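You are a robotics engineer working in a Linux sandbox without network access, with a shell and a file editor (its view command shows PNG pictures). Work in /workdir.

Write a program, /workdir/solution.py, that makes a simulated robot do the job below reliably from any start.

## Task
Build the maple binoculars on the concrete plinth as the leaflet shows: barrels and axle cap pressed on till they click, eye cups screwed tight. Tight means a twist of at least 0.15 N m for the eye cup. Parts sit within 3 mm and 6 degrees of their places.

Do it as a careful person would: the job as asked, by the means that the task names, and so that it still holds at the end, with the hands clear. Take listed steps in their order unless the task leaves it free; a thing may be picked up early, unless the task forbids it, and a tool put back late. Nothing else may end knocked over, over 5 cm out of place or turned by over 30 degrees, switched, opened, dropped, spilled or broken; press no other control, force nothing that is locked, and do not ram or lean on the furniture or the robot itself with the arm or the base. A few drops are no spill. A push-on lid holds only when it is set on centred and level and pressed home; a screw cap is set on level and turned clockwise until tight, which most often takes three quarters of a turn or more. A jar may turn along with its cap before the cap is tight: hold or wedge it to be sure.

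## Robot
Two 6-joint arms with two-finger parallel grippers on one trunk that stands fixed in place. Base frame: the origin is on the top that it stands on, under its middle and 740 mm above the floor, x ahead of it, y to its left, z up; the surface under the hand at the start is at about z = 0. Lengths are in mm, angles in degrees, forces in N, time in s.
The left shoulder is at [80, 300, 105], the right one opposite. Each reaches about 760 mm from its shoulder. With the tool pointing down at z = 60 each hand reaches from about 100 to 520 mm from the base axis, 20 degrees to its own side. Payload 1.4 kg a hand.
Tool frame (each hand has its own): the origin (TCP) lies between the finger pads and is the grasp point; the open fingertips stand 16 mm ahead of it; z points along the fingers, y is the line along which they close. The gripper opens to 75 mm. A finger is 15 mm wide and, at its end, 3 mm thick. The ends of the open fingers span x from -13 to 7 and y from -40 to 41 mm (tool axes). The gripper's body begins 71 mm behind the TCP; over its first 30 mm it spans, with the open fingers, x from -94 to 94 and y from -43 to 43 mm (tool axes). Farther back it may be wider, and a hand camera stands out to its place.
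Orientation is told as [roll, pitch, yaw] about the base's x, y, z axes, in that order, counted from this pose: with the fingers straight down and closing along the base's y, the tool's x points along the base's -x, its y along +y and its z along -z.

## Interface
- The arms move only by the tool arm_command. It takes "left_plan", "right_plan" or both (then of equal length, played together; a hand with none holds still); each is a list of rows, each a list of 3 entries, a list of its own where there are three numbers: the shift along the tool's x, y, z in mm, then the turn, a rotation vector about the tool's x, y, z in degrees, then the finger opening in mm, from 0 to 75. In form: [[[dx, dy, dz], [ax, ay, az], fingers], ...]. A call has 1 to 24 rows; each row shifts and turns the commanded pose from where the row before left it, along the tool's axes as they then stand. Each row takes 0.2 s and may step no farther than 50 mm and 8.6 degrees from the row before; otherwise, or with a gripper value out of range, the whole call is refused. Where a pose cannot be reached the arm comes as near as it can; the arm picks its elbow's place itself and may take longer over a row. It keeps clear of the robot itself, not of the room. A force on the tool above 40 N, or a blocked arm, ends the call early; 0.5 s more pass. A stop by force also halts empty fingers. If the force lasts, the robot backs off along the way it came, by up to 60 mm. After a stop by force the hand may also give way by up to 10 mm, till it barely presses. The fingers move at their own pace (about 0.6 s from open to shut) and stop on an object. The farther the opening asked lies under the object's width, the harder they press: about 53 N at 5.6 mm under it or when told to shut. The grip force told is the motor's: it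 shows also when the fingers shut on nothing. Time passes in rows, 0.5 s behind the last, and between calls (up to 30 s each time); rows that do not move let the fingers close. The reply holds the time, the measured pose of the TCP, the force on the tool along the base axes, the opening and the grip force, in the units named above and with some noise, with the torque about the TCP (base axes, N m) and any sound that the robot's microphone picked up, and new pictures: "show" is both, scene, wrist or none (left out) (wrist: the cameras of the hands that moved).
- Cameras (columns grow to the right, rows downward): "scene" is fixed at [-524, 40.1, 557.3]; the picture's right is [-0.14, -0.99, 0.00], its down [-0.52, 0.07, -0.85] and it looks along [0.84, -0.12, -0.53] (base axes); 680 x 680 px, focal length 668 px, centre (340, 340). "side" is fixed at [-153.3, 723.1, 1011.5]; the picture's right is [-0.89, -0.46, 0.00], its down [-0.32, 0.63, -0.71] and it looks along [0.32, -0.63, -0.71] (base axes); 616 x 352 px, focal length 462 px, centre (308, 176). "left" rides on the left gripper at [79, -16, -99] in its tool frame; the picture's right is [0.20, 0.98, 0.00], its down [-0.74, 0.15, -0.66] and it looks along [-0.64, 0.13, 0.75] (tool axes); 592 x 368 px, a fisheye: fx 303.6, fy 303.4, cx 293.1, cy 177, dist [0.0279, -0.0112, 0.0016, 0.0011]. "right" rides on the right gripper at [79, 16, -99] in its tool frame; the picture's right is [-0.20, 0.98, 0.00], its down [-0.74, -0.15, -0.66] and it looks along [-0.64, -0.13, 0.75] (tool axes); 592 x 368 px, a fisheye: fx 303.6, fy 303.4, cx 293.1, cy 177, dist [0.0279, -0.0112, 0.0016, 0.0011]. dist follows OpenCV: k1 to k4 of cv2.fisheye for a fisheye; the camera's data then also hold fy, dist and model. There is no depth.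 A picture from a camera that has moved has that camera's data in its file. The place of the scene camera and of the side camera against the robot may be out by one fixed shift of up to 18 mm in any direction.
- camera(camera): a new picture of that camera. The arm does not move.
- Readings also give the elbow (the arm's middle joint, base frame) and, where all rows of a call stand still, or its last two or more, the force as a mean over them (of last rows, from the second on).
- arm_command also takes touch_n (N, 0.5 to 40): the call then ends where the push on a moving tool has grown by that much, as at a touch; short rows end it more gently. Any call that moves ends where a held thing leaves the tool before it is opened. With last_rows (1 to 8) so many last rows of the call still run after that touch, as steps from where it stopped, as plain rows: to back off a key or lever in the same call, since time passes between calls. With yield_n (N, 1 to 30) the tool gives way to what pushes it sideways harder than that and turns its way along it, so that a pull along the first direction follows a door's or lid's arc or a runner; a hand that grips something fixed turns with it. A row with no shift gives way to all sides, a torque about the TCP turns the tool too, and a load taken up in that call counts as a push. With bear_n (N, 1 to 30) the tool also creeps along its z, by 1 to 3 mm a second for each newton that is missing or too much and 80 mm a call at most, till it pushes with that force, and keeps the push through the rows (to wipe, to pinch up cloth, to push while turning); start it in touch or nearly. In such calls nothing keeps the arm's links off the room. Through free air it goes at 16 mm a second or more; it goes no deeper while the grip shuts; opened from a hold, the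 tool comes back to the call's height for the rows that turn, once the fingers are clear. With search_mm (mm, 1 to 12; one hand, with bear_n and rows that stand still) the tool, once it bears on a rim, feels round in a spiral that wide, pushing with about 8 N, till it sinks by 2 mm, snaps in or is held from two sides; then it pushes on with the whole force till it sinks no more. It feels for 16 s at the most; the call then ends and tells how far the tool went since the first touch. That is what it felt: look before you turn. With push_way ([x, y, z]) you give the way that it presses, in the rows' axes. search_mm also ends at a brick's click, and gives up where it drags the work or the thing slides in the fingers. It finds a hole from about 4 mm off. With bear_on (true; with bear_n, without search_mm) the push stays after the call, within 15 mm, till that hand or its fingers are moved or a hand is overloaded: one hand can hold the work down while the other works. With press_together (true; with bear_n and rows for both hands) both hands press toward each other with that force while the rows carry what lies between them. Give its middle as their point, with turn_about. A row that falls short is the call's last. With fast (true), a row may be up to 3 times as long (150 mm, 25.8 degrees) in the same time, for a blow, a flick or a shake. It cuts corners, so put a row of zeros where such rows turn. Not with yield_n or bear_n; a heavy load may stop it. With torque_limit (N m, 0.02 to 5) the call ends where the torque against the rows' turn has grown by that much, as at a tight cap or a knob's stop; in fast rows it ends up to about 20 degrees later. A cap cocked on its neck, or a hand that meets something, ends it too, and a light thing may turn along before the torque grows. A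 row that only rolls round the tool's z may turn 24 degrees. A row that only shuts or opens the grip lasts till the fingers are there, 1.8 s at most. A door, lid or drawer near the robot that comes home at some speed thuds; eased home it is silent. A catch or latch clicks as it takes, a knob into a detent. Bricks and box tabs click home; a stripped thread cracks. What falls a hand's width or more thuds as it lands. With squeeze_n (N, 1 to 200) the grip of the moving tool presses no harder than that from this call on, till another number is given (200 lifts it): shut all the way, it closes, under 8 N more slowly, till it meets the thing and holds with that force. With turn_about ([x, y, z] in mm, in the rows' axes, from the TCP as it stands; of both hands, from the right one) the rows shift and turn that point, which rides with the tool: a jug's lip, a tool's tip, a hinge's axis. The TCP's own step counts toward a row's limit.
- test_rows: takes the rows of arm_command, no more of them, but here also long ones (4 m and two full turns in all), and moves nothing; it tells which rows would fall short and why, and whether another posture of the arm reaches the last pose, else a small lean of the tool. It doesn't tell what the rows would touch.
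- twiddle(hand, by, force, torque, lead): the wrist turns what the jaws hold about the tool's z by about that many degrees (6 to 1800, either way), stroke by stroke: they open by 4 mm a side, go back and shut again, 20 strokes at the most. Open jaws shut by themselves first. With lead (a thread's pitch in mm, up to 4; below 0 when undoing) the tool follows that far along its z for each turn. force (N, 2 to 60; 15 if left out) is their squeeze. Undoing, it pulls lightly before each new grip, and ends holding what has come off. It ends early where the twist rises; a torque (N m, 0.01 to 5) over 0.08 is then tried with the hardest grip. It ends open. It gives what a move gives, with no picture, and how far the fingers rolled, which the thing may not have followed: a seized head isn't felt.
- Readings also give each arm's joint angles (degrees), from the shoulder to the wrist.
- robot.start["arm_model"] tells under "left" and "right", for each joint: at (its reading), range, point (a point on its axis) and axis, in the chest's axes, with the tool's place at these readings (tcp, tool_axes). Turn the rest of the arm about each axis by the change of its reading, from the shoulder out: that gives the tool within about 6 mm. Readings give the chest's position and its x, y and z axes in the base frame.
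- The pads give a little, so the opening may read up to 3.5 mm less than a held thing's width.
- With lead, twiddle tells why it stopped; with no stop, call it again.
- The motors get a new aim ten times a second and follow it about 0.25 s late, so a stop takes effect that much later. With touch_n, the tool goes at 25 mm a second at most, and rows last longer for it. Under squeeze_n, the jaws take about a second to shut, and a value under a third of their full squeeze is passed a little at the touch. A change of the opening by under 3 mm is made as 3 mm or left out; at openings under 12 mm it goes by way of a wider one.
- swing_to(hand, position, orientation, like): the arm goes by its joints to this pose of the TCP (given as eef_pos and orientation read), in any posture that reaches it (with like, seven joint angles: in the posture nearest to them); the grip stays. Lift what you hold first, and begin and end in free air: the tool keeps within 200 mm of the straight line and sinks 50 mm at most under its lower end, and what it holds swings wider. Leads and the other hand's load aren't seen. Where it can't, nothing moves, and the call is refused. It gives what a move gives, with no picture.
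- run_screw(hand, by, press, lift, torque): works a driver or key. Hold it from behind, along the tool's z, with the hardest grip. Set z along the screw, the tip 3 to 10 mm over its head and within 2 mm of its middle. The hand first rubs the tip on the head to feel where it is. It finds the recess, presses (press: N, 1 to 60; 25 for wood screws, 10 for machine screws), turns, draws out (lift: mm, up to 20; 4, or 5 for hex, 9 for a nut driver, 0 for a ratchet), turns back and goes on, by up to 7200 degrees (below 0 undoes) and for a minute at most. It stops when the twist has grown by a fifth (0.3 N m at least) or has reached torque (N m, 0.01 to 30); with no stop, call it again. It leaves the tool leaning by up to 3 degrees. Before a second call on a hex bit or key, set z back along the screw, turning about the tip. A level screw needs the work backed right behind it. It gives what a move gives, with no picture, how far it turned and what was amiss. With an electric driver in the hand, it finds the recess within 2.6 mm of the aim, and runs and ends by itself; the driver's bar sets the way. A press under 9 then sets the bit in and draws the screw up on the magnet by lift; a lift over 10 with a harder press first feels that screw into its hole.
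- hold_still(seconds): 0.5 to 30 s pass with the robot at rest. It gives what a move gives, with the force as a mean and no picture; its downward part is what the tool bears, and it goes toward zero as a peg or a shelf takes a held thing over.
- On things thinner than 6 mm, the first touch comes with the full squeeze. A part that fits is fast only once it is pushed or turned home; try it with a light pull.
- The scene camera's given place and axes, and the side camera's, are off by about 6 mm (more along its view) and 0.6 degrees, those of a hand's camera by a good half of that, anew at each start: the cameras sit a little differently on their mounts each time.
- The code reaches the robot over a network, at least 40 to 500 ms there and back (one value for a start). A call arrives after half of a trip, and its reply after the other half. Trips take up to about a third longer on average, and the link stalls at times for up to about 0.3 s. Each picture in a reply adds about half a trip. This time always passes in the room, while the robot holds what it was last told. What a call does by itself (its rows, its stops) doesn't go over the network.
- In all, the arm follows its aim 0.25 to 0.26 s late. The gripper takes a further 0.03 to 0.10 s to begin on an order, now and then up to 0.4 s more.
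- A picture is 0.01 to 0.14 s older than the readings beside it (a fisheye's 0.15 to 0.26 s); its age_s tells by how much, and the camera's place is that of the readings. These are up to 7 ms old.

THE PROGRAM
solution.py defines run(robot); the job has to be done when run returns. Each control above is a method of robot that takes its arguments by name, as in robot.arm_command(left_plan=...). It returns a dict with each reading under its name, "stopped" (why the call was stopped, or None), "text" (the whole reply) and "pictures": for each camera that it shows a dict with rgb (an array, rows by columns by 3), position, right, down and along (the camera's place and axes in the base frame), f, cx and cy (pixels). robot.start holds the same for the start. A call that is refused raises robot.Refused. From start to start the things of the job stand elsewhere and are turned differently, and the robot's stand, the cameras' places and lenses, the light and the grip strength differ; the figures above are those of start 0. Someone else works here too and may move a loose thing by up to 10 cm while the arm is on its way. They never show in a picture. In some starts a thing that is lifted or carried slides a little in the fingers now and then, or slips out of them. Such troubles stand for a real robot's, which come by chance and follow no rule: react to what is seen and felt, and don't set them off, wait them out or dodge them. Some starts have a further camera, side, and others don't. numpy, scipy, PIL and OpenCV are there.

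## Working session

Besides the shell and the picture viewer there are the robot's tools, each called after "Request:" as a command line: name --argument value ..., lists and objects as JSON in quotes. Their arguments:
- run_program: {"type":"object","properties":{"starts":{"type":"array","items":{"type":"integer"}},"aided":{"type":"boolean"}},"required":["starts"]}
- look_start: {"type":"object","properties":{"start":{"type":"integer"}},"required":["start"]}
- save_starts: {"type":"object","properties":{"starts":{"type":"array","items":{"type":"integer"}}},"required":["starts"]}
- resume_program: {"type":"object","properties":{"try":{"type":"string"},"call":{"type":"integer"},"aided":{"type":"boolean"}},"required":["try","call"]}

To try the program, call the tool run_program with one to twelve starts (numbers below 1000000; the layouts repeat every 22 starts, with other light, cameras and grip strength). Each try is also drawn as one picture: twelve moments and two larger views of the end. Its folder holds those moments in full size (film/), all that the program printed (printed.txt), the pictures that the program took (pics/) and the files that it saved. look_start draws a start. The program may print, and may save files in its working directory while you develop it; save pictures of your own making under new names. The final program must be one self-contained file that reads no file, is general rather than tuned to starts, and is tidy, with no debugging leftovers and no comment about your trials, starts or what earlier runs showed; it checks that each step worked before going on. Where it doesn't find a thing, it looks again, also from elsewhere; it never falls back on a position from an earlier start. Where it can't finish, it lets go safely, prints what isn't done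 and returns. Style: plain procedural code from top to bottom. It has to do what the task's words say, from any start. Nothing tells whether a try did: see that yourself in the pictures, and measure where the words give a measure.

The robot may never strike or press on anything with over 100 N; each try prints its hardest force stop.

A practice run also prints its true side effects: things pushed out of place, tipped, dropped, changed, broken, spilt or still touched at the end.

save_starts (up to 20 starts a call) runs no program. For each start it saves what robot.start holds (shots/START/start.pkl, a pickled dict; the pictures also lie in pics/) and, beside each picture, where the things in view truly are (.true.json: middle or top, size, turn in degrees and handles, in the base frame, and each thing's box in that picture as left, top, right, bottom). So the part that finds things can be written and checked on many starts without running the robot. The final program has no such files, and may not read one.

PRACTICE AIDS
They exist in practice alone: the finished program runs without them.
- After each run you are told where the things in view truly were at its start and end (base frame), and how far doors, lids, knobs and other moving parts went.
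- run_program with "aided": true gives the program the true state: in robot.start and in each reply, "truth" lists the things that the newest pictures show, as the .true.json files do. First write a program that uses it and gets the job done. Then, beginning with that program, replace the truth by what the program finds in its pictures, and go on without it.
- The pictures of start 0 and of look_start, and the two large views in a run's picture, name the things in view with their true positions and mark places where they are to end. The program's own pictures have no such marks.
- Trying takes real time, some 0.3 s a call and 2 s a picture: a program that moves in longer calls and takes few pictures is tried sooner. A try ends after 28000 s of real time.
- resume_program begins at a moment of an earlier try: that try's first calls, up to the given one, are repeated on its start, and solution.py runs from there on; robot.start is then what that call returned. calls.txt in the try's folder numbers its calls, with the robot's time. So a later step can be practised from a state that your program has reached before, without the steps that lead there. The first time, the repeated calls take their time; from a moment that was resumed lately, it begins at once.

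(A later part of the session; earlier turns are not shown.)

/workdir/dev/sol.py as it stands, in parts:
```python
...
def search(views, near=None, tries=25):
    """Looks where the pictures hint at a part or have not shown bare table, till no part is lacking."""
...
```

```bash
cd /workdir/runs; grep -v "stops so far" 038_start24/log.txt | awk '/=== 16 eye/{f=1} f{print}' | grep -v "settle" | cut -c1-190 | grep -v "look . 18 HELD" | head -50
```

```text
[916] carry_out === 16 eye cup cpu 62 real 2949
[916]  pick right eye cup6 at [284. 202.] slant 0 w 31 cost 6.9 tilt 44 q [ 60.  43.  76.  27. -31. -35.] -> [ 253. -235.  181.] slant 0 q [ 15. -44. 121.  60.  -6.  -6.]
[918]   look r 18  
[921]   look r 18  cup6:87
[930]   look r 18  cup6:84
[931]  pick -> width 28.8 in hand off plan [ 0.87 -1.11 -2.34 -0.58  1.44 -0.19]
[931]  put_on eye cup
[940]   level_out -> al/ac [0.56 0.87] over-top 5.6 over-seat 14.5 tilt [ 0.1  -0.03] yaw 0.0 F [-0.4, -0.1, -0.9] w 28.8
[940]   engage eye cup
[960]    line_up -> PECK want [0.07 0.01] got [-0.03 -0.1 ] yaw 0.00 0.00
[961]    dip -> al/ac [1.65 0.32] over-top -1.1 over-seat 7.9 tilt [2.48 2.53] yaw 0.0 F [-1.2, 1.4, -0.9] w 28.8 
[962]    dip -> al/ac [3.19 0.52] over-top -1.2 over-seat 7.8 tilt [2.66 2.53] yaw 0.0 F [-2.2, -0.7, -0.9] w 28.8 
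[963]    dip -> al/ac [0.02 0.94] over-top 5.4 over-seat 14.4 tilt [0.29 2.46] yaw 0.0 F [1.4, -1.5, -1.4] w 28.8 
[974]    line_up -> PECK want [ 1.11 -0.02] got [1.27 0.02] yaw 0.00 0.00
[975]    dip -> al/ac [2.62 0.19] over-top -1.1 over-seat 7.9 tilt [2.72 2.8 ] yaw 0.0 F [-4.0, 1.3, -2.1] w 28.8 
[976]    dip -> al/ac [5.24 1.3 ] over-top -1.3 over-seat 7.7 tilt [2.99 2.73] yaw 0.0 F [-2.3, 0.0, -1.2] w 28.8 
[977]    dip -> al/ac [1.95 0.74] over-top 5.5 over-seat 14.5 tilt [0.76 2.65] yaw 0.0 F [0.4, -1.6, -2.1] w 28.8 
[994]    line_up -> PECK want [ 2.31 -0.11] got [2.46 0.11] yaw 0.00 0.00
[995]    dip -> al/ac [5.01 0.56] over-top -0.6 over-seat 8.3 tilt [3.29 1.74] yaw 0.0 F [-1.3, 1.5, -0.8] w 28.8 
[996]    dip -> al/ac [6.09 0.93] over-top -1.0 over-seat 7.9 tilt [3.48 1.75] yaw 0.0 F [-3.9, -0.7, -1.5] w 28.8 
[997]    dip -> al/ac [3.16 1.23] over-top 5.1 over-seat 14.0 tilt [1.45 1.49] yaw 0.0 F [1.4, -1.3, -0.4] w 28.8 
[1018]    line_up -> PECK want [ 0.93 -0.42] got [ 0.84 -0.5 ] yaw 0.00 0.00
[1019]    dip -> al/ac [2.48 0.4 ] over-top -1.2 over-seat 7.6 tilt [3.83 2.98] yaw 0.0 F [-1.1, -1.3, -1.5] w 28.5 
[1020]    dip -> al/ac [4.11 0.93] over-top -1.6 over-seat 7.2 tilt [4.12 2.82] yaw 0.0 F [-1.7, -0.5, 0.8] w 28.5 
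[1021]    dip -> al/ac [0.45 0.31] over-top 6.1 over-seat 14.9 tilt [1.58 2.66] yaw 0.0 F [1.4, -1.5, -2.4] w 28.5 
[1038]    line_up -> PECK want [ 2.05 -0.6 ] got [ 2.09 -0.58] yaw 0.00 0.00
[1039]    dip -> al/ac [ 3.73 -0.68] over-top -2.2 over-seat 6.7 tilt [4.55 2.68] yaw 0.0 F [-0.9, -0.3, -0.8] w 28.5 
[1039]   engage -> al/ac [ 3.73 -0.68] over-top -2.2 over-seat 6.7 tilt [4.55 2.68] yaw 0.0 F [-0.9, -0.3, -0.8] w 28.5
   !! #1040  heard: thud
[1042]    look r 18  hou1:84 yok2:71 rin4:50 eye5:100 cup14:98 rin15:88 cap16:89 eye17:96
[1042]   find_on_guides -> 0.46 [0.  0.  3.7 0. ]
[1042]  screw_tight 
[1042]   best_stroke -> right tilt 35 yaws [415 345] cost 18.3
[1045]   look r 18  hou1:85 yok2:67 rin4:58 eye5:93 hou10:100 cup14:89 rin15:89 cap16:87 eye17:93
[1047]   look r 18  hou1:81 yok2:81 rin4:75 eye5:95 bri9:79 hou10:91 cup14:97 rin15:94 cap16:100 eye17:90
[1049]   look r 18  hou1:80 yok2:83 rin4:63 eye5:95 bri9:98 hou10:89 cup14:98 rin15:100 cap16:92 eye17:92
[1056] PRINT Trying again: the grip on the eye cup has failed.
[1057] carry_out === 16 eye cup cpu 69 real 3252
[1057]  screw_tight 
[1057]   best_stroke -> right tilt 35 yaws [415 345] cost 18.3
[1059]   look r 18  hou1:82 yok2:78 rin4:64 eye5:86 hou10:100 cup14:89 rin15:94 cap16:95 eye17:96
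[1061]   look r 18  hou1:85 yok2:83 rin4:60 eye5:92 bri9:93 hou10:91 cup14:93 rin15:100 cap16:92 eye17:92
[1063]   look r 18  hou1:83 yok2:80 rin4:66 eye5:97 bri9:100 hou10:87 cup14:97 rin15:100 cap16:96 eye17:94
[1066] PRINT Trying again: the grip on the eye cup has failed.
[1068] carry_out === 16 eye cup cpu 70 real 3269
[1068]  screw_tight 
[1068]   best_stroke -> right tilt 35 yaws [415 345] cost 18.3
[1070]   look r 18  hou1:86 yok2:73 rin4:62 eye5:98 hou10:100 cup14:92 rin15:95 cap16:97 eye17:89
[1072]   look r 18  hou1:87 yok2:81 rin4:68 eye5:92 bri9:79 hou10:91 cup14:92 rin15:90 cap16:100 eye17:90
[1074]   look r 18  hou1:89 yok2:79 rin4:57 eye5:93 bri9:100 hou10:88 cup14:97 rin15:97 cap16:94 eye17:85
```

```bash
cd /workdir; cat src/3_see.py | sed -n 1,437p
```

```text
# ---------------------------------------------------------------- pictures

# Log red/green and log blue/green, counted from those of the table top.
COLOURS = {"table": (0, 0), "grey": (0.16, 0.12), "concrete": (0.2, -0.04), "maple": (0.31, -0.13),
           "walnut": (0.52, -0.21), "red": (1.1, 0.02), "blue": (-0.45, 0.6), "brass": (0.42, -0.8),
           "floor": (-0.05, 0.22)}
COLOUR_INDEX = {name: i for i, name in enumerate(list(COLOURS) + ["black"])}


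def picture_pose(picture):
    left, _, right = np.linalg.svd(np.array([picture["right"], picture["down"], picture["along"]]).T)
    pose = shift(*picture["position"])
    pose[:3, :3] = left @ right
    return pose


def table_tone(tones, camera):
    """The table top as this camera shows it: the greenest large area, unless a greener one has been seen before."""
    greenness = np.array([-1, -0.75, 0])
    lit, smooth = tones[..., 2] > 3.8, cv2.medianBlur(tones, 5) @ greenness
    table = lit & (smooth >= np.percentile(smooth[lit], 92))
    for _ in range(3):
        own = np.median(tones[table], 0)
        off = norm(tones[..., :2] - own[:2], axis=-1)
        table = lit & (off < off[lit].min() + 0.08)
    before = job.table_colour.setdefault(camera, own)
    if table.mean() > 0.1 and (own - before) @ greenness > -0.06:
        job.table_colour[camera] = own
    return job.table_colour[camera]


def colour_map(rgb, camera):
    """Names each pixel's colour. The table top is the reference, which takes out the camera's cast."""
    light = np.log(cv2.GaussianBlur(rgb.astype(np.float32), (0, 0), 1.0) + 6)
    tones = np.dstack([light[..., 0] - light[..., 1], light[..., 2] - light[..., 1], light[..., 1]])
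    red, blue, green = np.moveaxis(tones - table_tone(tones, camera), -1, 0)
    names = np.argmin([(red - a) ** 2 + (blue - b) ** 2 for a, b in COLOURS.values()], 0).astype(np.uint8)
    names[(names <= COLOUR_INDEX["concrete"]) & (names > 0) & (green < -0.35)] = COLOUR_INDEX["black"]
    names[(names == 0) & (green < -1.1)] = COLOUR_INDEX["black"]
    return names


def new_view(picture, camera):
    rgb = np.asarray(picture["rgb"])
    view = Record(focal=np.array([picture["f"], picture.get("fy", picture["f"])]),
                  centre=np.array([picture["cx"], picture["cy"]]), dist=picture.get("dist"),
                  limit=np.array(rgb.shape[1::-1]) - 1, pose=picture_pose(picture), arm=job.arms.get(camera),
                  tone=cv2.GaussianBlur(rgb.astype(np.float32) + 6, (0, 0), 0.5),
                  colours=colour_map(rgb, camera), light=job.table_colour[camera][2],
                  hand=np.zeros(rgb.shape[:2], np.uint8), seen={})
    if view.arm:
        view.read = solve(view.arm.base, view.pose @ inv(view.arm.mount)) - GIVE * view.arm.strain
        view.width = view.arm.width
        for side, piece in HAND_PIECES:
            corners = apply(inv(mount(view.arm)) @ shift(y=side * view.width / 2), piece.corners)
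            between = np.linspace(corners[:, None], corners[None], 7).reshape(-1, 3)
            paint(view.hand, project(view, between[between[:, 2] > 1]))
        view.hand = cv2.dilate(view.hand, np.ones((7, 7)))
    return view


def fisheye_gain(view, angle):
    return 1 + np.polyval(list(view.dist)[::-1] + [0], angle ** 2)


def project(view, points):
    """The pixels of points that are given in the camera's axes."""
    if view.dist is None:
        scale = 1 / np.maximum(points[..., 2], 1)
    else:
        off = np.hypot(points[..., 0], points[..., 1]) + 1e-9
        angle = np.arctan2(off, points[..., 2])
        scale = angle * fisheye_gain(view, np.minimum(angle, 1.5)) / off
    return points[..., :2] * scale[..., None] * view.focal + view.centre


def on_level(view, pixels, z):
    """Where the pixels' rays meet the height z; far away for rays that do not go down."""
    flat = (np.asarray(pixels, float) - view.centre) / view.focal
    off = norm(flat, axis=-1, keepdims=True)
    angle = np.arctan(off)
    if view.dist is not None:
        for _ in range(5):
            angle = off / fisheye_gain(view, angle)
    ray = np.concatenate([unit(flat) * np.sin(angle), np.cos(angle)], -1) @ view.pose[:3, :3].T
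    return view.pose[:3, 3] + ray * np.abs(view.pose[2, 3] - z) / np.maximum(-ray[..., 2:], 0.01)


def within(view, pixels, border=0):
    return ((pixels >= border) & (pixels <= view.limit - border)).all(-1)


def sample(image, pixels):
    x, y = (np.clip(pixels[..., i] + 0.5, 0, image.shape[1 - i] - 1).astype(int) for i in (0, 1))
    return image[y, x]


def paint(mask, pixels):
    cv2.fillConvexPoly(mask, cv2.convexHull(np.round(pixels * 8).astype(np.int32)), 1, shift=3)


def silhouette(view, hulls, pose):
    """The mask of a shape at this pose in the camera's axes."""
    mask = np.zeros_like(view.hand)
    for hull in hulls:
        paint(mask, project(view, apply(pose, hull)))
    return mask


# ---------------------------------------------------------------- what a picture should show

def place_camera(view):
    """Updates the view's pose, and how that pose depends on the arm's errors."""
    arm = view.arm
    poses = chain(true_base(arm), view.read + joint_error(arm, view.read))
    view.pose = poses[6] @ mount(arm)
    joints = jacobian(poses, view.pose[:3, 3])
    view.by_error = np.hstack([lever(view.pose[:3, 3] - true_base(arm)[:3, 3]), joints, joints * loads(view.read),
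                               joints, block_diag(poses[6, :3, :3], poses[6, :3, :3])])


def world_pose(part):
    """A held part's pose is kept in the axes of that hand's camera."""
    return tool_pose(part.holder) @ mount(part.holder) @ part.pose if part.holder else part.pose


def seen_pose(view, part):
    return part.pose if part.holder and part.holder is view.arm else inv(view.pose) @ world_pose(part)


def seen_by_state(view, part):
    """How the part's pose in the camera's axes depends on the filter's state."""
    matrix = np.zeros((6, len(job.doubt)))
    if part.holder:
        matrix[:, part.slot] = np.eye(6)
    else:
        axes = block_diag(view.pose[:3, :3].T, view.pose[:3, :3].T)
        matrix[:, part.slot] = axes
        matrix[:, view.arm.slot] = -axes @ lever(part.pose[:3, 3] - view.pose[:3, 3]) @ view.by_error
    return matrix


def edges(form, eye):
    """A shape's rims and the lines where its sides turn away from the eye: points, sharp corners, and tangents.

    The tangents' length is the points' weight. It is less where two faces meet in view, as there the light decides,
    and well rounded corners count only where they are part of the outline.
    """
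    corners, along, faces, chamfers = form.rims
    to_side, to_flat = ((eye - corners) * faces[:, 0]).sum(1)[:, None], ((eye - corners) * faces[:, 1]).sum(1)[:, None]
    outer = to_side * to_flat < 0
    rim = corners - chamfers * np.where(outer & (np.abs(to_side) > np.abs(to_flat)), faces[:, 0], faces[:, 1])
    plain = (outer | (chamfers < 0.65))[:, 0]
    points, tangents = [], [(along * np.where(outer, 1, 0.4))[plain]]
    for layer in form.layers:
        foot, rise, grow = outline(layer, layer.r0), layer.z1 - layer.z0, layer.r1 - layer.r0
        facing = ((eye[:2] - foot) * AROUND).sum(1) > grow / rise * (eye[2] - layer.z0)
        count = int(rise / 2)
        for i in np.flatnonzero(facing != np.roll(facing, 1)):
            along = np.r_[AROUND[i] * grow, rise] / count
            points.append(np.r_[foot[i], layer.z0] + (np.arange(count)[:, None] + 0.5) * along)
            tangents.append(np.tile(along, (count, 1)))
    return np.vstack([rim[plain]] + points), np.vstack([corners[plain]] + points), np.vstack(tangents)


def behind_layers(layers, points, eye, margin):
    """Which points the layers, grown by the margin, hide from the eye."""
    way = eye - points
    way[np.abs(way) < 1e-6] = 1e-6
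    start = 0.5 / norm(way, axis=1)
    flat = (way[:, :2] ** 2).sum(1)
    hidden = np.zeros(len(points), bool)
    for layer in layers:
        ends = (np.array([[layer.z0 + 0.1], [layer.z1 - 0.1]]) - points[:, 2]) / way[:, 2]
        enter, leave = np.maximum(ends.min(0), start), np.minimum(ends.max(0), 1)
        closest = [((x - points[:, 0]) * way[:, 0] - points[:, 1] * way[:, 1]) / flat for x in {layer.x0, layer.x1}]
        across = [(layer.x0 - points[:, 0]) / way[:, 0], -points[:, 1] / way[:, 1]]
        steps = np.minimum(np.maximum([enter, leave] + across + closest, enter), leave)
        on = points + steps[..., None] * way
        blocked = (enter < leave) & (side_distance(layer, on).min(0) < margin)
        for x, radius in layer.holes:
            blocked &= np.hypot(on[:2, :, 0] - x, on[:2, :, 1]).max(0) > radius - margin
        hidden |= blocked
    return hidden


def behind_hand(arm, width, points):
    """Which points, given in the camera's axes, the hand hides."""
    hidden = np.zeros(len(points), bool)
    for side, piece in HAND_PIECES:
        camera = shift(y=-side * width / 2) @ mount(arm)
        room = 1.0 - piece.faces[:, 3] - piece.faces[:, :3] @ camera[:3, 3]
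        rate = points @ camera[:3, :3].T @ piece.faces[:, :3].T + 1e-9
        enter = np.where(rate < 0, room / rate, 0).max(1)
        hidden |= enter < np.where(rate > 0, room / rate, 1).min(1).clip(max=1)
    return hidden


def in_sight(view, part, pose, points):
    """Which points of a part, at this pose in the camera's axes, the picture shows."""
    seen = apply(pose, points)
    keep = within(view, project(view, seen), 4)
    keep[keep] = ~behind_layers(part.form.layers, points[keep], inv(pose)[:3, 3], -0.15)
    keep[keep] = ~behind_hand(view.arm, view.width, seen[keep])
    middle = apply(pose, part.form.middle)
    for other in job.parts + job.leaflet[:1]:
        if other is part or not keep.any():
            continue
        other_pose = seen_pose(view, other)
        centre = apply(other_pose, other.form.middle)
        along = np.clip(centre @ middle / (middle @ middle), 0, 1)
        if norm(centre - along * middle) < other.form.size + part.form.size:
            back = inv(other_pose)
            keep[keep] = ~behind_layers(other.form.layers, apply(back, seen[keep]), back[:3, 3], 0.5)
    return keep


def visible_edges(view, part, pose):
    points, corners, tangents = edges(part.form, inv(pose)[:3, 3])
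    keep = in_sight(view, part, pose, corners)
    return points[keep], tangents[keep]


# ---------------------------------------------------------------- matching edges

def crossing(view, pose, points, tangents):
    """For edge points: pixel, direction across the edge, length in pixels, and pixels across per step of the pose."""
    seen, along = apply(pose, points), tangents @ pose[:3, :3].T
    normal = unit(np.cross(seen, along))
    pixels, across, ahead = project(view, np.stack([seen, seen + 0.1 * normal, seen + 0.1 * along]))
    rate = 10 * norm(across - pixels, axis=1)[:, None]
    by_step = rate * np.c_[normal, np.cross(seen - pose[:3, 3], normal) * DEG]
    return pixels, unit(across - pixels), 10 * norm(ahead - pixels, axis=1), by_step


def contrast(tone, pixels, across):
    """How strongly brightness and colour change across the edge at these pixels (points x samples x 2)."""
    along = across[:, None, ::-1] * [1, -1]
    change = 0
    for aside, sign in itertools.product((-0.7, 0.7), (-0.5, 0.5)):
        at = (pixels + aside * along + sign * across[:, None]).astype(np.float32)
        light = cv2.remap(tone, at, None, cv2.INTER_LINEAR, borderMode=cv2.BORDER_REPLICATE)
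        change = change + sign * light
    grey = change.mean(-1, keepdims=True)
    return np.sqrt((grey[..., 0] ** 2 + 2 * ((change - grey) ** 2).sum(-1)) / (4 * light.mean((1, 2))[:, None]))


def nearest_edge(view, pixels, across, reach):
    """How far across each point the likeliest edge lies, and how strong it is."""
    offsets = np.arange(-reach - 0.5, reach + 0.51, 0.5)
    strength = contrast(view.tone, pixels[:, None] + across[:, None] * offsets[:, None], across)
    left, here, right = strength[:, :-2], strength[:, 1:-1], strength[:, 2:]
    peaks = here * (here >= left) * (here > right)
    best = (np.arange(len(pixels)), (peaks * np.exp(-(offsets[1:-1] / reach) ** 2)).argmax(1))
    fine = 0.25 * (left - right)[best] / np.minimum((left - 2 * here + right)[best], -1e-6)
    return offsets[1:-1][best[1]] + np.clip(fine, -0.25, 0.25), peaks[best]


def best_shift(view, pixels, across, doubt, reach):
    """The shift in the picture that lays the edge points best on edges."""
    some = slice(None, None, len(pixels) // 100 + 1)
    shifts = grid(*[np.linspace(-reach, reach, int(min(2 * reach + 1, 51)))] * 2)
    unlikely = ((shifts @ inv(doubt + np.eye(2))) * shifts).sum(1)
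    shifts, unlikely = shifts[unlikely < 14], unlikely[unlikely < 14]
    strength = contrast(view.tone, pixels[some, None] + shifts, across[some])
    return shifts[(np.minimum(strength, 0.45).mean(0) * (1 - 0.015 * unlikely)).argmax()]


def match(view, part, pose, doubt, farthest=45):
    """Fits the part's edges to the picture, from a pose in the camera's axes that has this covariance.

    Gives the step from that pose and how many pixels it moves the edges, the picture's evidence as information
    and pull, and the share and length of the edges found.
    """
    points, tangents = visible_edges(view, part, pose)
    if len(points) < 12:
        return None
    pixels, across, length, by_step = crossing(view, pose, points, tangents)
    if length.sum() < 30:
        return None
    step, reaches = np.zeros(6), (2.5, 1.5, 1.5)
    loose = np.sqrt(((by_step @ doubt) * by_step).sum(1).max())
    if loose > 1.0:
        middle = apply(pose, points.mean(0))
        moves = (project(view, middle + np.eye(3)) - project(view, middle)).T @ lever(middle - pose[:3, 3])[:3]
        spread_px = moves @ doubt @ moves.T
        found = best_shift(view, pixels, across, spread_px, min(3 * loose, farthest))
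        gain = doubt @ moves.T @ inv(spread_px + 0.3 * np.eye(2))
        warp = np.sqrt(((by_step @ (doubt - gain @ moves @ doubt)) * by_step).sum(1).mean())
        step, reaches = gain @ found, [reach for reach in (10, 8, 6, 5) if reach < 2.5 * warp] + [4, 3, 2.5, 2, 1.5, 1.5]
    for reach in reaches:
        pixels, across, length, by_step = crossing(view, nudge(pose, step), points, tangents)
        offset, strength = nearest_edge(view, pixels, across, reach)
        weight = np.minimum(length / 3, 1) * np.clip((strength - 0.12) / 0.5, 0, 1) / 0.4 ** 2
        wanted, miss = offset + by_step @ step, offset
        for scale in (reach / 2, reach / 3, reach / 4):
            weighed = by_step.T * weight / (1 + (miss / scale) ** 2)
            information, pull = weighed @ by_step, weighed @ wanted
            step = np.linalg.solve(np.eye(6) + doubt @ information, doubt @ pull)
            miss = wanted - by_step @ step
    good = (np.abs(miss) < np.maximum(0.7, 0.4 * norm(by_step[:, :3], axis=1))) & (strength > 0.2)
    return Record(step=step, pose=nudge(pose, step), information=information, pull=pull,
                  share=length[good].sum() / length.sum(), length=length[good].sum(),
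                  moved=np.sqrt(np.average((by_step @ step) ** 2, weights=length)))


def colour_share(view, part, pose, colour):
    """The share of the part's open surface that shows this colour."""
    mask = cv2.erode(silhouette(view, part.form.body, pose), np.ones((3, 3))) > view.hand
    return np.mean(view.colours[mask] == COLOUR_INDEX[colour]) if mask.sum() > 15 else np.nan


# ---------------------------------------------------------------- the filter

def correct(by_state, information, pull):
    """One Kalman update of the arms' errors and the parts' poses."""
    shared = job.doubt @ by_state.T
    gain = shared @ inv(np.eye(len(pull)) + information @ by_state @ shared)
    change = gain @ pull
    job.doubt -= gain @ information @ shared.T
    job.doubt = (job.doubt + job.doubt.T) / 2
    for arm in job.arms.values():
        arm.error = arm.error + change[arm.slot]
    for part in job.parts:
        part.pose = nudge(part.pose, change[part.slot])


def set_doubt(slot, spreads):
    job.doubt[slot, :] = job.doubt[:, slot] = 0
    job.doubt[slot, slot] = np.diag(np.square(spreads))


def looseness(part, spreads):
    """The covariance of a part's pose for these spreads along and about the table's axes."""
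    axes = world_pose(part)[:3, :3] @ part.pose[:3, :3].T
    spin = part.pose[:3, 2] * (part.form.period == 0)
    factor = block_diag(axes.T, (np.eye(3) - np.outer(spin, spin)) @ axes.T) * spreads
    return factor @ factor.T


def add_doubt(part, spreads):
    job.doubt[part.slot, part.slot] += looseness(part, spreads)


def reset_doubt(part, spreads):
    set_doubt(part.slot, np.zeros(6))
    add_doubt(part, spreads)


def evidence(view, part, fit):
    """A fit's information and pull, allowing for the bias that blur gives to the edges of small things."""
    ray = apply(fit.pose, part.form.middle)
    pixel = norm(ray) / view.focal[0]
    bias = block_diag(np.eye(3) * (0.05 + 0.2 * pixel) ** 2 + np.outer(ray, ray) * (0.15 * pixel / part.form.size) ** 2,
                      np.eye(3) * (0.3 * pixel / part.form.size / DEG) ** 2)
    damping = inv(np.eye(6) + fit.information @ bias)
    return damping @ fit.information, damping @ fit.pull


def use_fit(view, part, fit):
    correct(seen_by_state(view, part), *evidence(view, part, fit))
    place_camera(view)
    view.seen[part.number] = fit


def try_part(view, part, farthest=45):
    by_state = seen_by_state(view, part)
    return match(view, part, seen_pose(view, part), by_state @ job.doubt @ by_state.T, farthest)


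def in_picture(view, part):
    middle = apply(seen_pose(view, part), part.form.middle)
    return norm(middle) < 40 * part.form.size and within(view, project(view, middle), -300 * part.form.size / norm(middle))


SLIP = [0.7, 0.7, 3, 3, 3, 1]  # how a part may slide in the fingers


def follow_held(view, part):
    """Keeps the pose that a held part had when it was gripped, unless the picture plainly shows that it has slid."""
    own = job.doubt[part.slot, part.slot]
    loose = own + looseness(part, SLIP)
    fit = match(view, part, part.pose, loose)
    if not fit:
        return
    kept, hand = part.pose, inv(mount(part.holder)) @ PINCH
    for angle in (-12, 12, -25, 25) if fit.share < 0.6 else ():
        pose = hand @ turn(1, angle) @ inv(hand) @ kept
        other = match(view, part, pose, loose)
        if other and other.share > max(fit.share + 0.15, 0.65):
            part.pose, fit = pose, other
    if fit.share > 0.45:
        information, pull = evidence(view, part, fit)
        gains = [pull @ doubt @ np.linalg.solve(np.eye(6) + information @ doubt, pull) for doubt in (own, loose)]
        view.seen[part.number] = fit
        if part.pose is not kept or gains[1] - gains[0] > 12 and fit.moved > 1:
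            add_doubt(part, SLIP)
            use_fit(view, part, fit)


def try_nearby(view, part, fit):
    """A loose part that fits badly may have been shifted or turned a little. Gives the better fit."""
    by_state = seen_by_state(view, part)
    spreads, kept = [4, 4, 0, 0, 0, 8], part.pose
    doubt = by_state @ job.doubt @ by_state.T + by_state[:, part.slot] @ looseness(part, spreads) @ by_state[:, part.slot].T
    for angle in (0, -18, 18) if part.form.period else (0,):
        pose = nudge(kept, np.r_[0, 0, 0, 0, 0, angle])
        other = match(view, part, inv(view.pose) @ pose, doubt)
        if other and other.share > max(fit.share + 0.15, 0.65):
            part.pose, fit = pose, other
    if part.pose is not kept:
        add_doubt(part, spreads)
    return fit


def absorb(view):
    """Matches the known parts in a hand's picture, the plainest first. Gives the loose ones that fit badly, and how."""
    arm = view.arm
    arm.error[JITTER] = 0
    set_doubt(slice(arm.slot.start + JITTER.start, arm.slot.start + JITTER.stop), ERROR_SPREAD[JITTER])
    place_camera(view)
    view.seen, doubted = {}, []
    if held_by(arm):
        follow_held(view, held_by(arm))
    for part in sorted(job.parts, key=lambda part: norm(seen_pose(view, part)[:3, 3]) / part.form.size):
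        fit = not part.holder and in_picture(view, part) and try_part(view, part)
        if not fit:
            continue
        if fit.share < 0.7 and job.surveyed and not part.built:
            fit = try_nearby(view, part, fit)
        if fit.share > 0.5 and not colour_share(view, part, fit.pose, "table") > 0.6:
            use_fit(view, part, fit)
        if not part.built and (fit.share < 0.75 or part.number not in view.seen):
            doubted.append((part, fit.share))
    return doubted
```

```bash
cd /workdir/runs; python3 - <<'E'
import re,glob,collections
by=collections.defaultdict(list)
for f in sorted(glob.glob('03[4-8]*/log.txt')):
    for l in open(f):
        m=re.search(r'put_on ([a-z ]+)$',l)
        if m: name=m[1].strip()
        m=re.search(r'find_on_guides -> ([\d.]+) \[(.*)\]',l)
        if m: by[name].append((float(m[1]),float(m[2].split()[2])))
for k,v in by.items(): print(k,len(v),'share',sorted(x for x,_ in v)[:8],'z',sorted(z for _,z in v)[:3],sorted(z for _,z in v)[-4:])
E
grep -h "heard" 03[4-8]*/log.txt | sed 's/.*heard/heard/' | sort | uniq -c
```

```text
lens hood 24 share [0.67, 0.69, 0.7, 0.72, 0.74, 0.76, 0.76, 0.76] z [-0.61, -0.54, -0.48] [0.08, 0.09, 0.11, 0.14]
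lens 24 share [0.91, 0.95, 0.97, 0.97, 0.97, 0.98, 0.98, 0.98] z [0.2, 0.32, 0.34] [0.8, 0.86, 0.91, 1.1]
barrel 24 share [0.77, 0.78, 0.79, 0.79, 0.81, 0.81, 0.83, 0.83] z [0.21, 0.61, 0.62] [1.47, 1.49, 1.5, 1.93]
bridge 12 share [0.86, 0.91, 0.92, 0.93, 0.93, 0.93, 0.93, 0.94] z [0.51, 0.6, 0.8] [1.21, 1.31, 1.47, 1.74]
prism housing 24 share [0.73, 0.79, 0.79, 0.82, 0.82, 0.83, 0.85, 0.87] z [-1.42, -1.38, -1.18] [-0.34, -0.28, -0.16, -0.08]
yoke 12 share [0.85, 0.9, 0.9, 0.91, 0.91, 0.93, 0.93, 0.93] z [-1.12, -0.63, -0.44] [-0.03, 0.07, 0.2, 1.12]
focus ring 13 share [0.48, 0.52, 0.57, 0.6, 0.64, 0.64, 0.66, 0.69] z [0.0, 0.06, 0.14] [0.72, 0.72, 0.82, 2.52]
dioptre ring 12 share [0.89, 0.9, 0.9, 0.91, 0.92, 0.92, 0.93, 0.93] z [-0.31, -0.27, -0.01] [0.23, 0.37, 0.45, 0.46]
axle cap 12 share [0.81, 0.82, 0.82, 0.83, 0.85, 0.86, 0.87, 0.87] z [-0.01, 0.05, 0.07] [0.3, 0.34, 0.46, 0.85]
long eyepiece 12 share [0.81, 0.89, 0.92, 0.96, 0.97, 0.99, 0.99, 0.99] z [-0.11, 0.01, 0.22] [0.54, 0.62, 0.66, 0.72]
short eyepiece 12 share [0.73, 0.86, 0.88, 0.88, 0.88, 0.9, 0.91, 0.92] z [-0.43, -0.39, -0.36] [-0.03, -0.02, 0.04, 0.13]
eye cup 24 share [0.46, 0.71, 0.73, 0.75, 0.77, 0.79, 0.82, 0.83] z [2.62, 2.73, 2.75] [3.7, 3.71, 3.83, 3.86]
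     36 heard: snap
      1 heard: thud
```

```bash
cd /workdir/runs; grep -H "slipped out\|left the tool" */printed.txt */log.txt 2>/dev/null | grep -v "^.*calls [0-9]" | grep "slipped" | grep printed | cut -c1-120; cat ../src/6_survey.py
```

```text
028_start9/printed.txt:253 Trying again: the barrel has slipped out.
035_start27/printed.txt:81 Trying again: the barrel has slipped out.
035_start27/printed.txt:97 Trying again: the barrel has slipped out.
035_start34/printed.txt:143 Trying again: the eye cup has slipped out.
038_start24/printed.txt:346 Trying again: the barrel has slipped out.
038_start30/printed.txt:286 Trying again: the barrel has slipped out.
038_start34/printed.txt:356 Trying again: the barrel has slipped out.


# ---------------------------------------------------------------- the table

CELL = 8
CELL_AXES = np.arange(-300, 1100, CELL), np.arange(-1000, 900, CELL)
CELLS = grid(*CELL_AXES, [0])
MAP_SHAPE = tuple(len(axis) for axis in CELL_AXES)


def cell_colours(view, z=0):
    """The colour that each cell of the table shows at the height z (-1 if it is not in view), and its pixel."""
    pixels = project(view, apply(inv(view.pose), CELLS + z * UP))
    open_to = within(view, pixels, 2) & (sample(view.hand, pixels) == 0)
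    return np.where(open_to, sample(view.colours, pixels).astype(int), -1), pixels


def bare_cells(view):
    colours, pixels = cell_colours(view)
    plain = cv2.erode((view.colours == COLOUR_INDEX["table"]).astype(np.uint8), np.ones((3, 3)))
    return (colours >= 0) & (sample(plain, pixels) > 0) & (norm(CELLS - view.pose[:3, 3], axis=1) < 4 * view.pose[2, 3])


def map_table(views):
    """Outlines the table top. Its sides that face away from the robot count as walls."""
    bare = np.any([bare_cells(view) for view in views], 0).reshape(MAP_SHAPE).astype(np.uint8)
    _, labels, sizes, _ = cv2.connectedComponentsWithStats(cv2.morphologyEx(bare, cv2.MORPH_OPEN, np.ones((4, 4))))
    cells = CELLS[((labels > 0) & (sizes[labels, 4] > 0.1 * sizes[1:, 4].max())).ravel(), :2]
    sides = ConvexHull(cells).equations
    job.inland = -(CELLS[:, :2] @ sides[:, :2].T + sides[:, 2]).max(1)
    job.walls = sides[sides[:, 0] > -0.3] * [1, 1, -1] - [0, 0, 5]


def board_pose(x, y, yaw):
    return shift(x, y) @ turn(2, yaw) @ turn(1, BOARD_LEAN)


def find_leaflet(views):
    """Places the leaflet's board where the pictures show white on it and bare table round its foot."""
    def evidence(z):
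        white, bare = np.zeros((2, len(CELLS)), np.float32)
        for view in views:
            colours, pixels = cell_colours(view, z)
            bright = np.log(sample(view.tone[..., 1], pixels)) > view.light + 0.25
            white += (colours > 0) & (colours <= COLOUR_INDEX["concrete"]) & bright
            bare += colours == COLOUR_INDEX["table"]
        return (np.minimum(white, 3) / 3 - 3 * np.minimum(bare, 2) / 2).reshape(MAP_SHAPE), np.minimum(bare, 1).reshape(MAP_SHAPE)

    across = np.linspace(-0.48, 0.48, 13) * BOARD_WIDTH
    probes = [(evidence(z)[0], grid([z * np.tan(BOARD_LEAN * DEG) + 4], across)) for z in (10, 60, 120, 190, 250)]
    around = np.vstack([grid([-8, -24], across), grid([10, 40], np.array([-1, 1]) * (BOARD_WIDTH / 2 + 12))])
    probes.append((evidence(0)[1], around))
    best = (-np.inf, None)
    for yaw in np.arange(-80, 80, 1.5):
        score = np.zeros(MAP_SHAPE, np.float32)
        for image, points in probes:
            for step in np.round(points @ turn(2, yaw)[:2, :2].T / CELL).astype(int):
                score += np.roll(image, -step, (0, 1))
        score = np.where(job.inland > 0, score.ravel(), -np.inf)
        if score.max() > best[0]:
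            best = (score.max(), (*CELLS[score.argmax(), :2], yaw))
    x, y, yaw = best[1]
    job.leaflet = [fixture(BOARD, board_pose(x, y, yaw)), fixture(STAND, shift(x, y) @ turn(2, yaw))]


def free_room(ignore=None):
    """How far each cell of the table top lies from its edge and from all that stands on it."""
    room, top = job.inland.copy(), job.inland > 0
    for thing in job.parts + job.fixtures + job.leaflet:
        if not thing.holder and thing is not ignore:
            for z in (5, 25):
                room[top] = np.minimum(room[top], distance_to(thing.form.layers, apply(inv(thing.pose), CELLS[top] + z * UP)))
    return room


def label_sign(views):
    """How plainly the pictures show the red label on the plinth's -y side (above 0) or on its +y side."""
    plinth, total = named("plinth")[0], 0
    for view, side in itertools.product(views, (-1, 1)):
        place_camera(view)
        pose, redness = seen_pose(view, plinth), []
        for along in (np.arange(-18, 19, 4), np.r_[-70:-39:6, 40:71:6]):
            points = grid(along, [side * 45.4], (13, 16, 19))
            pixels = project(view, apply(pose, points[in_sight(view, plinth, pose, points)]))
            if len(pixels) > 12:
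                tone = sample(view.tone, pixels)
                redness.append(np.percentile(np.log(tone[:, 0] / tone[:, 1]), 60))
        eye = inv(pose)[:3, 3]
        if len(redness) == 2 and side * unit(eye)[1] > 0.3:
            total -= side * np.clip((redness[0] - redness[1] - 0.1) / 0.1, -1, 2) * min(1, 300 / norm(eye))
    return total


# ---------------------------------------------------------------- looking round

def outlook(arm, azimuth, radius, z, tilt, aside=0, roll=0):
    """Postures with the hand at a place round the arm's base. Angles count towards the robot's middle."""
    inward = -np.sign(arm.base[1, 3])
    hand = turn(1, -np.asarray(tilt)) @ DOWN @ turn(0, inward * np.asarray(aside)) @ turn(2, inward * np.asarray(roll))
    hand[..., 0, 3], hand[..., 2, 3] = radius, z
    return solve(np.eye(4), turn(2, inward * np.asarray(azimuth)) @ hand)


def park(arm):
    """Draws the arm back over its own base."""
    rests = outlook(arm, np.array([0, -20, -40, 20]), 150, 165, 5)
    arm.rest = rests[np.argmax(np.minimum(clearance(arm, rests, 75), 25))]
    if np.abs(arm.rest - posture(arm)).max() > 3:
        travel(arm, arm.rest)


def draw_back(arm):
    """The first move, when nothing is known of the room: straight back towards the base."""
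    arm.rest = np.r_[posture(arm)[0], outlook(arm, 0, 150, 165, 5)[1:]]
    free_move(arm, between(posture(arm), arm.rest))


def look_round(arm):
    """Pictures from close to the arm's base, turned every way so that its errors show."""
    views = []
    for place in ((25, 175, 160, 5, 0, 0), (40, 190, 190, 20, 10, 15), (60, 165, 150, 0, 0, -15),
                  (80, 200, 200, 25, -10, 10), (50, 215, 230, 35, 15, 40), (30, 160, 150, 0, -20, -35),
                  (5, 140, 135, -10, 0, 0), (-10, 210, 220, 30, 0, -25), (-40, 170, 170, 10, 15, 20)):
        goal = outlook(arm, *place)
        if slack(arm, goal) > 2 and clearance(arm, goal[None], 75)[0] > ROOM and lowest(arm, goal[None])[0] > TALLEST_PART + 10:
            travel(arm, goal)
            views.append(look(arm, searching=True))
    park(arm)
    return views


def study(views):
    """Makes a new map of the parts from these pictures. Gives the length of the edges that agree with it."""
    for part in list(job.parts):
        forget(part)
    for view in views + views:
        read_view(view)
    return sum(fit.length for view in views for fit in view.seen.values())


def calibrate(arm, views):
    """Learns an arm's errors on a map of its own. The first picture sways the outcome, so several are tried."""
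    outcomes = []
    for first in range(3):
        arm.error = ERROR_MEAN.copy()
        set_doubt(arm.slot, ERROR_SPREAD)
        outcomes.append((study(views[first:] + views[:first]), arm.error, job.doubt[arm.slot, arm.slot].copy()))
    for part in list(job.parts):
        forget(part)
    _, arm.error, doubt = max(outcomes, key=lambda outcome: outcome[0])
    job.doubt[arm.slot, arm.slot] = 3 * doubt


def survey():
    """Learns each arm's errors, then makes one map from all the pictures."""
    views = []
    for arm in job.arms.values():
        draw_back(arm)
    for arm in job.arms.values():
        own = look_round(arm)
        calibrate(arm, own)
        views += own
    study(views)
    fixed = [new_view(picture, name) for name, picture in job.robot.start["pictures"].items() if name not in job.arms]
    map_table(views + fixed)
    find_leaflet(views)
    job.surveyed = True
    search(views + fixed)
    if "plinth" in lacking():
        raise Trouble("the plinth is not to be found")
    face_label(views)


def face_label(views):
    """Turns the plinth's axes so that the label is on its -y side, with more pictures if need be."""
    plinth = named("plinth")[0]
    for x, y in ((0, 90), (0, -90), (60, 60), (-60, -60), (60, -60), (-60, 60)):
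        if abs(label_sign(views)) > 1.5:
            break
        views = views + look_over(np.exp(-norm(CELLS - apply(plinth.pose, np.array([x, y, 0])), axis=1) / 15))
    if abs(label_sign(views)) < 0.5:
        raise Trouble("the plinth's label is not to be seen")
    plinth.pose = plinth.pose @ turn(2, 0 if label_sign(views) > 0 else 180)


def best_outlooks(weights):
    """Arms and free postures from which a picture shows most of the weighted cells well, the best first."""
    chosen = job.random.choice(len(CELLS), 200, p=weights / weights.sum())
    found = []
    for arm in job.arms.values():
        places = grid(np.arange(-75, 110, 15), np.arange(130, 660, 55), (125, 170, 230), (-15, 5, 25, 45), (0,), (-45, 0, 45))
        goals = outlook(arm, *places.T)
        goals = goals[slack(arm, goals) > 4]
        tools = tool_pose(arm, goals)
        gain = well_seen(arm.view, apply(inv(tools @ mount(arm)), CELLS[chosen])).sum(1)
        gain *= tools[:, 1, 3] * np.sign(arm.base[1, 3]) > -60
        gain /= 1 + np.abs((goals - posture(arm)) / STRIDE).max(1) / 60 + 0.5 * (arm is not job.working)
        order = np.argsort(-gain)[:400]
        order = order[(clearance(arm, goals[order], 75) > 25) & (lowest(arm, goals[order]) > TALLEST_PART + 15)][:4]
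        found += [(gain[i], arm, goals[i]) for i in order]
    return [entry[1:] for entry in sorted(found, key=lambda entry: -entry[0])]


def look_over(weights):
    """Takes a picture of the weighted cells. Gives a list of that view, or an empty one if no arm gets there."""
    for arm, goal in best_outlooks(weights):
        try:
            take_over(arm)
            arm.opening = 75.0
            travel(arm, goal)
        except Trouble:
            continue
        return [look(arm, searching=True)]
    return []


def well_seen(view, seen):
    """How good a picture gives of points in the camera's axes, from 0 to 1."""
    pixels = project(view, seen)
    open_to = within(view, pixels, 25) & (sample(cv2.dilate(view.hand, np.ones((31, 31))), pixels) == 0)
    return open_to * np.clip((400 - norm(seen, axis=-1)) / 150, 0, 1)


def hints(view):
    """How strongly each cell is suggested by a patch of about the size and colour of a lacking part."""
    strength = np.zeros(len(CELLS))
    for patch in patches(view, lacking())[0]:
        spot = on_level(view, patch.pixel, 8)
        size = np.sqrt(patch.area / np.pi) * norm(spot - view.pose[:3, 3]) / view.focal[0]
        if any(SHAPES[name].colour == patch.colour and 0.35 < size / SHAPES[name].size < 1.3 for name in lacking()):
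            strength += np.exp(-(norm(CELLS - spot, axis=1) / 25) ** 2)
    return strength


def search(views, near=None, tries=25):
    """Looks where the pictures hint at a part or have not shown bare table, till no part is lacking."""
    interest = np.ones(len(CELLS)) if near is None else 0.01 + np.exp(-(norm(CELLS[:, :2] - near[:2], axis=1) / 120) ** 2)
    interest *= np.min([norm(CELLS - arm.base[:3, 3], axis=1) for arm in job.arms.values()], 0) < 760
    hinted = [(view, hints(view)) for view in views if lacking()]
    for view in views:
        interest *= np.where(bare_cells(view), 0.05 if view.arm else 0.3, 1)
    for _ in range(tries):
        if not lacking():
            return
        weights = (interest + 30 * sum(strength for _, strength in hinted)) * (free_room() > 15)
        known = lacking()
        for view in look_over(weights):
            left = np.where(bare_cells(view), 0.03, 1 - 0.7 * well_seen(view, apply(inv(view.pose), CELLS)))
            interest *= left
            hinted = [(old, strength * left * (lacking() == known or hints(old) > 0.01)) for old, strength in hinted]
            hinted.append((view, 0.3 * left * hints(view)))


def take_over(arm):
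    """Gets the other arm out of the way of this one."""
    if job.working is not arm:
        park(other_arm(arm))
    job.working = arm
```

```bash
cd /workdir/runs; for x in 028_start9 035_start27 035_start34 038_start30 038_start34; do echo == $x; grep -v "stops so far" $x/log.txt | grep -v "settle" | grep -B7 -A7 "slipped out" | cut -c1-200; done
```

```text
== 028_start9
[239]   look r 18  
[241]   look r 18  bar2:86
[249]   look r 18  bar2:91
[250]  pick -> width 14.9 in hand off plan [-0.06  1.27  0.07 -0.02 -0.11 -0.02]
[250]  put_on barrel
   !! #251 stopped in row 17 (right hand): the held thing left the tool; the commanded pose is now the measured one stopped in row 17 (right hand): the held thing left the tool; the commanded pose is 
[251] PRINT Trying again: the right arm was stopped on its way.
[253] PRINT Trying again: the barrel has slipped out.
[254] search ['barrel']
[256]  look r 18  
[256] carry_out === 4 barrel cpu 18 real 495
[256]  pick right barrel2 at [ 359. -401.] slant 0 w 16 cost 2.6 tilt 17 q [-19.   4. 113.  47.  -1.  -4.] -> [299. -66.  48.] slant 0 q [45.  7. 99. 58.  2.  7.]
[258]   look r 18  
[260]   look r 18  bar2:78
[264]   look r 18  bar2:81
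== 035_start27
[67]  best_move -> cost 10.3 onward 2.6
[67]  pick right barrel2 at [ 323. -346.] slant 102 w 56 cost 10.3 tilt -27 q [-32.  29. 101.  70. -26.  23.] -> [ 284. -496.   13.] slant 28 q [-59.   3. 128.  37. -45. -64.]
[71]   look r 18  
[74]   look r 18  rin7:96 bar2:90
[78]   look r 18  rin7:96 bar2:90
   !! #79 stopped in row 11 (right hand): the held thing left the tool; the commanded pose is now the measured one stopped in row 11 (right hand): the held thing left the tool; the commanded pose is n
[79] PRINT Trying again: the right arm was stopped on its way.
[81] PRINT Trying again: the barrel has slipped out.
[82] search ['barrel']
[84]  look r 18  pli0:100
[84] move_nearer barrel
[84]  best_move -> cost 6.7 onward 2.7
[84]  pick right barrel2 at [ 418. -299.] slant 100 w 56 cost 6.7 tilt 50 q [-17.   3. 131.  17. -43. -51.] -> [ 284. -496.    7.] slant 14 q [-68.  15. 125.  47. -36.  80.]
[86]   look r 18  pli0:72
[89]   look r 18  bar2:76 pli0:95
[94]   look r 18  len9:100 bar2:81 pli0:84
   !! #95 stopped in row 6 (right hand): the held thing left the tool; the commanded pose is now the measured one stopped in row 6 (right hand): the held thing left the tool; the commanded pose is now
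[95] PRINT Trying again: the right arm was stopped on its way.
[97] PRINT Trying again: the barrel has slipped out.
[98] search ['barrel']
[100]  look r 18  pli0:99
[100] move_nearer barrel
[100]  best_move -> cost 22.3 onward 2.7
[100]  pick right barrel2 at [ 393. -250.] slant 101 w 56 cost 22.3 tilt -30 q [-17.  42.  88.  84. -31.  82.] -> [ 284. -488.   13.] slant 28 q [-22.   4. 126.  38.  42.  54.]
[103]   look r 18  pli0:98
[106]   look r 18  rin15:97 pli0:90 yok6:85 bar2:85
== 035_start34
[127]  best_move -> cost 11.3 onward 4.7
[127]  pick right eye cup17 at [ 713. -242.] slant 83 w 26 cost 11.3 tilt 42 q [  5.  58.  53.  24.  -7. -27.] -> [ 388. -520.    3.] slant 14 q [-17.  28. 103.  47.  26. -89.]
[130]   look r 18  
[132]   look r 18  len13:100 cup17:70
[140]   look r 18  len13:100 cup17:64
   !! #141 stopped in row 9 (right hand): the held thing left the tool; the commanded pose is now the measured one stopped in row 9 (right hand): the held thing left the tool; the commanded pose is no
[141] PRINT Trying again: the right arm was stopped on its way.
[143] PRINT Trying again: the eye cup has slipped out.
[144] search ['eye cup']
[146]  look r 18  
[146] move_nearer eye cup
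[146]  best_move -> None
[146]  drag_nearer eye cup [ 806.15 -258.02]
[146] PRINT Trying again: index 0 is out of bounds for axis 0 with size 0.
Traceback (most recent call last):
== 038_start30
[272] carry_out === 4 barrel cpu 31 real 595
[272]  pick right barrel3 at [ 227. -631.] slant 0 w 16 cost 2.7 tilt 17 q [-62.  16.  98.  49.   0.  -1.] -> [ 354. -160.   48.] slant 0 q [26.  6. 99. 58.  1.  4.]
[275]   look r 18  
[278]   look r 18  bar3:99
[283]   look r 18  bar3:99
   !! #284 stopped in row 12 (right hand): the held thing left the tool; the commanded pose is now the measured one stopped in row 12 (right hand): the held thing left the tool; the commanded pose is 
[284] PRINT Trying again: the right arm was stopped on its way.
[286] PRINT Trying again: the barrel has slipped out.
[287] search ['barrel']
[289]  look r 18  
[289] carry_out === 4 barrel cpu 32 real 624
[289]  pick right barrel10 at [  34. -679.] slant 0 w 16 cost 2.8 tilt 17 q [-93.  17.  96.  50.  -0.  -4.] -> [ 354. -160.   48.] slant 0 q [25.  6. 99. 58. -2. -6.]
[291]   look r 18  
[294]   look r 18  bar10:94
[299]   look r 18  bar10:98
== 038_start34
[342] carry_out === 5 barrel cpu 38 real 763
[342]  pick right barrel1 at [ 187. -435.] slant 0 w 16 cost 3.2 tilt 17 q [-49. -22. 134.  62. -15. -63.] -> [ 404. -254.   47.] slant 0 q [ 8. 10. 95. 59. -1. -2.]
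[344]   look r 18  pli0:88 bar11:91 hoo3:70 hoo13:62
[347]   look r 18  pli0:90 bar11:99 hoo3:63 bar1:90
[353]   look r 18  pli0:83 bar11:100 hoo3:69 bar1:95
   !! #354 stopped in row 9 (right hand): the held thing left the tool; the commanded pose is now the measured one stopped in row 9 (right hand): the held thing left the tool; the commanded pose is no
[354] PRINT Trying again: the right arm was stopped on its way.
[356] PRINT Trying again: the barrel has slipped out.
[357] search ['barrel']
[359]  look r 18  pli0:84 len10:98 hoo13:65
[359] carry_out === 5 barrel cpu 39 real 791
[359]  pick right barrel1 at [ 158. -389.] slant 0 w 16 cost 5.5 tilt 10 q [-45. -32. 139.  67.   7.  44.] -> [ 405. -254.   47.] slant 0 q [ 8. 17. 86. 68.  0.  3.]
[361]   look r 18  
[364]   look r 18  bar1:96
[371]   look r 18  bar1:98
```

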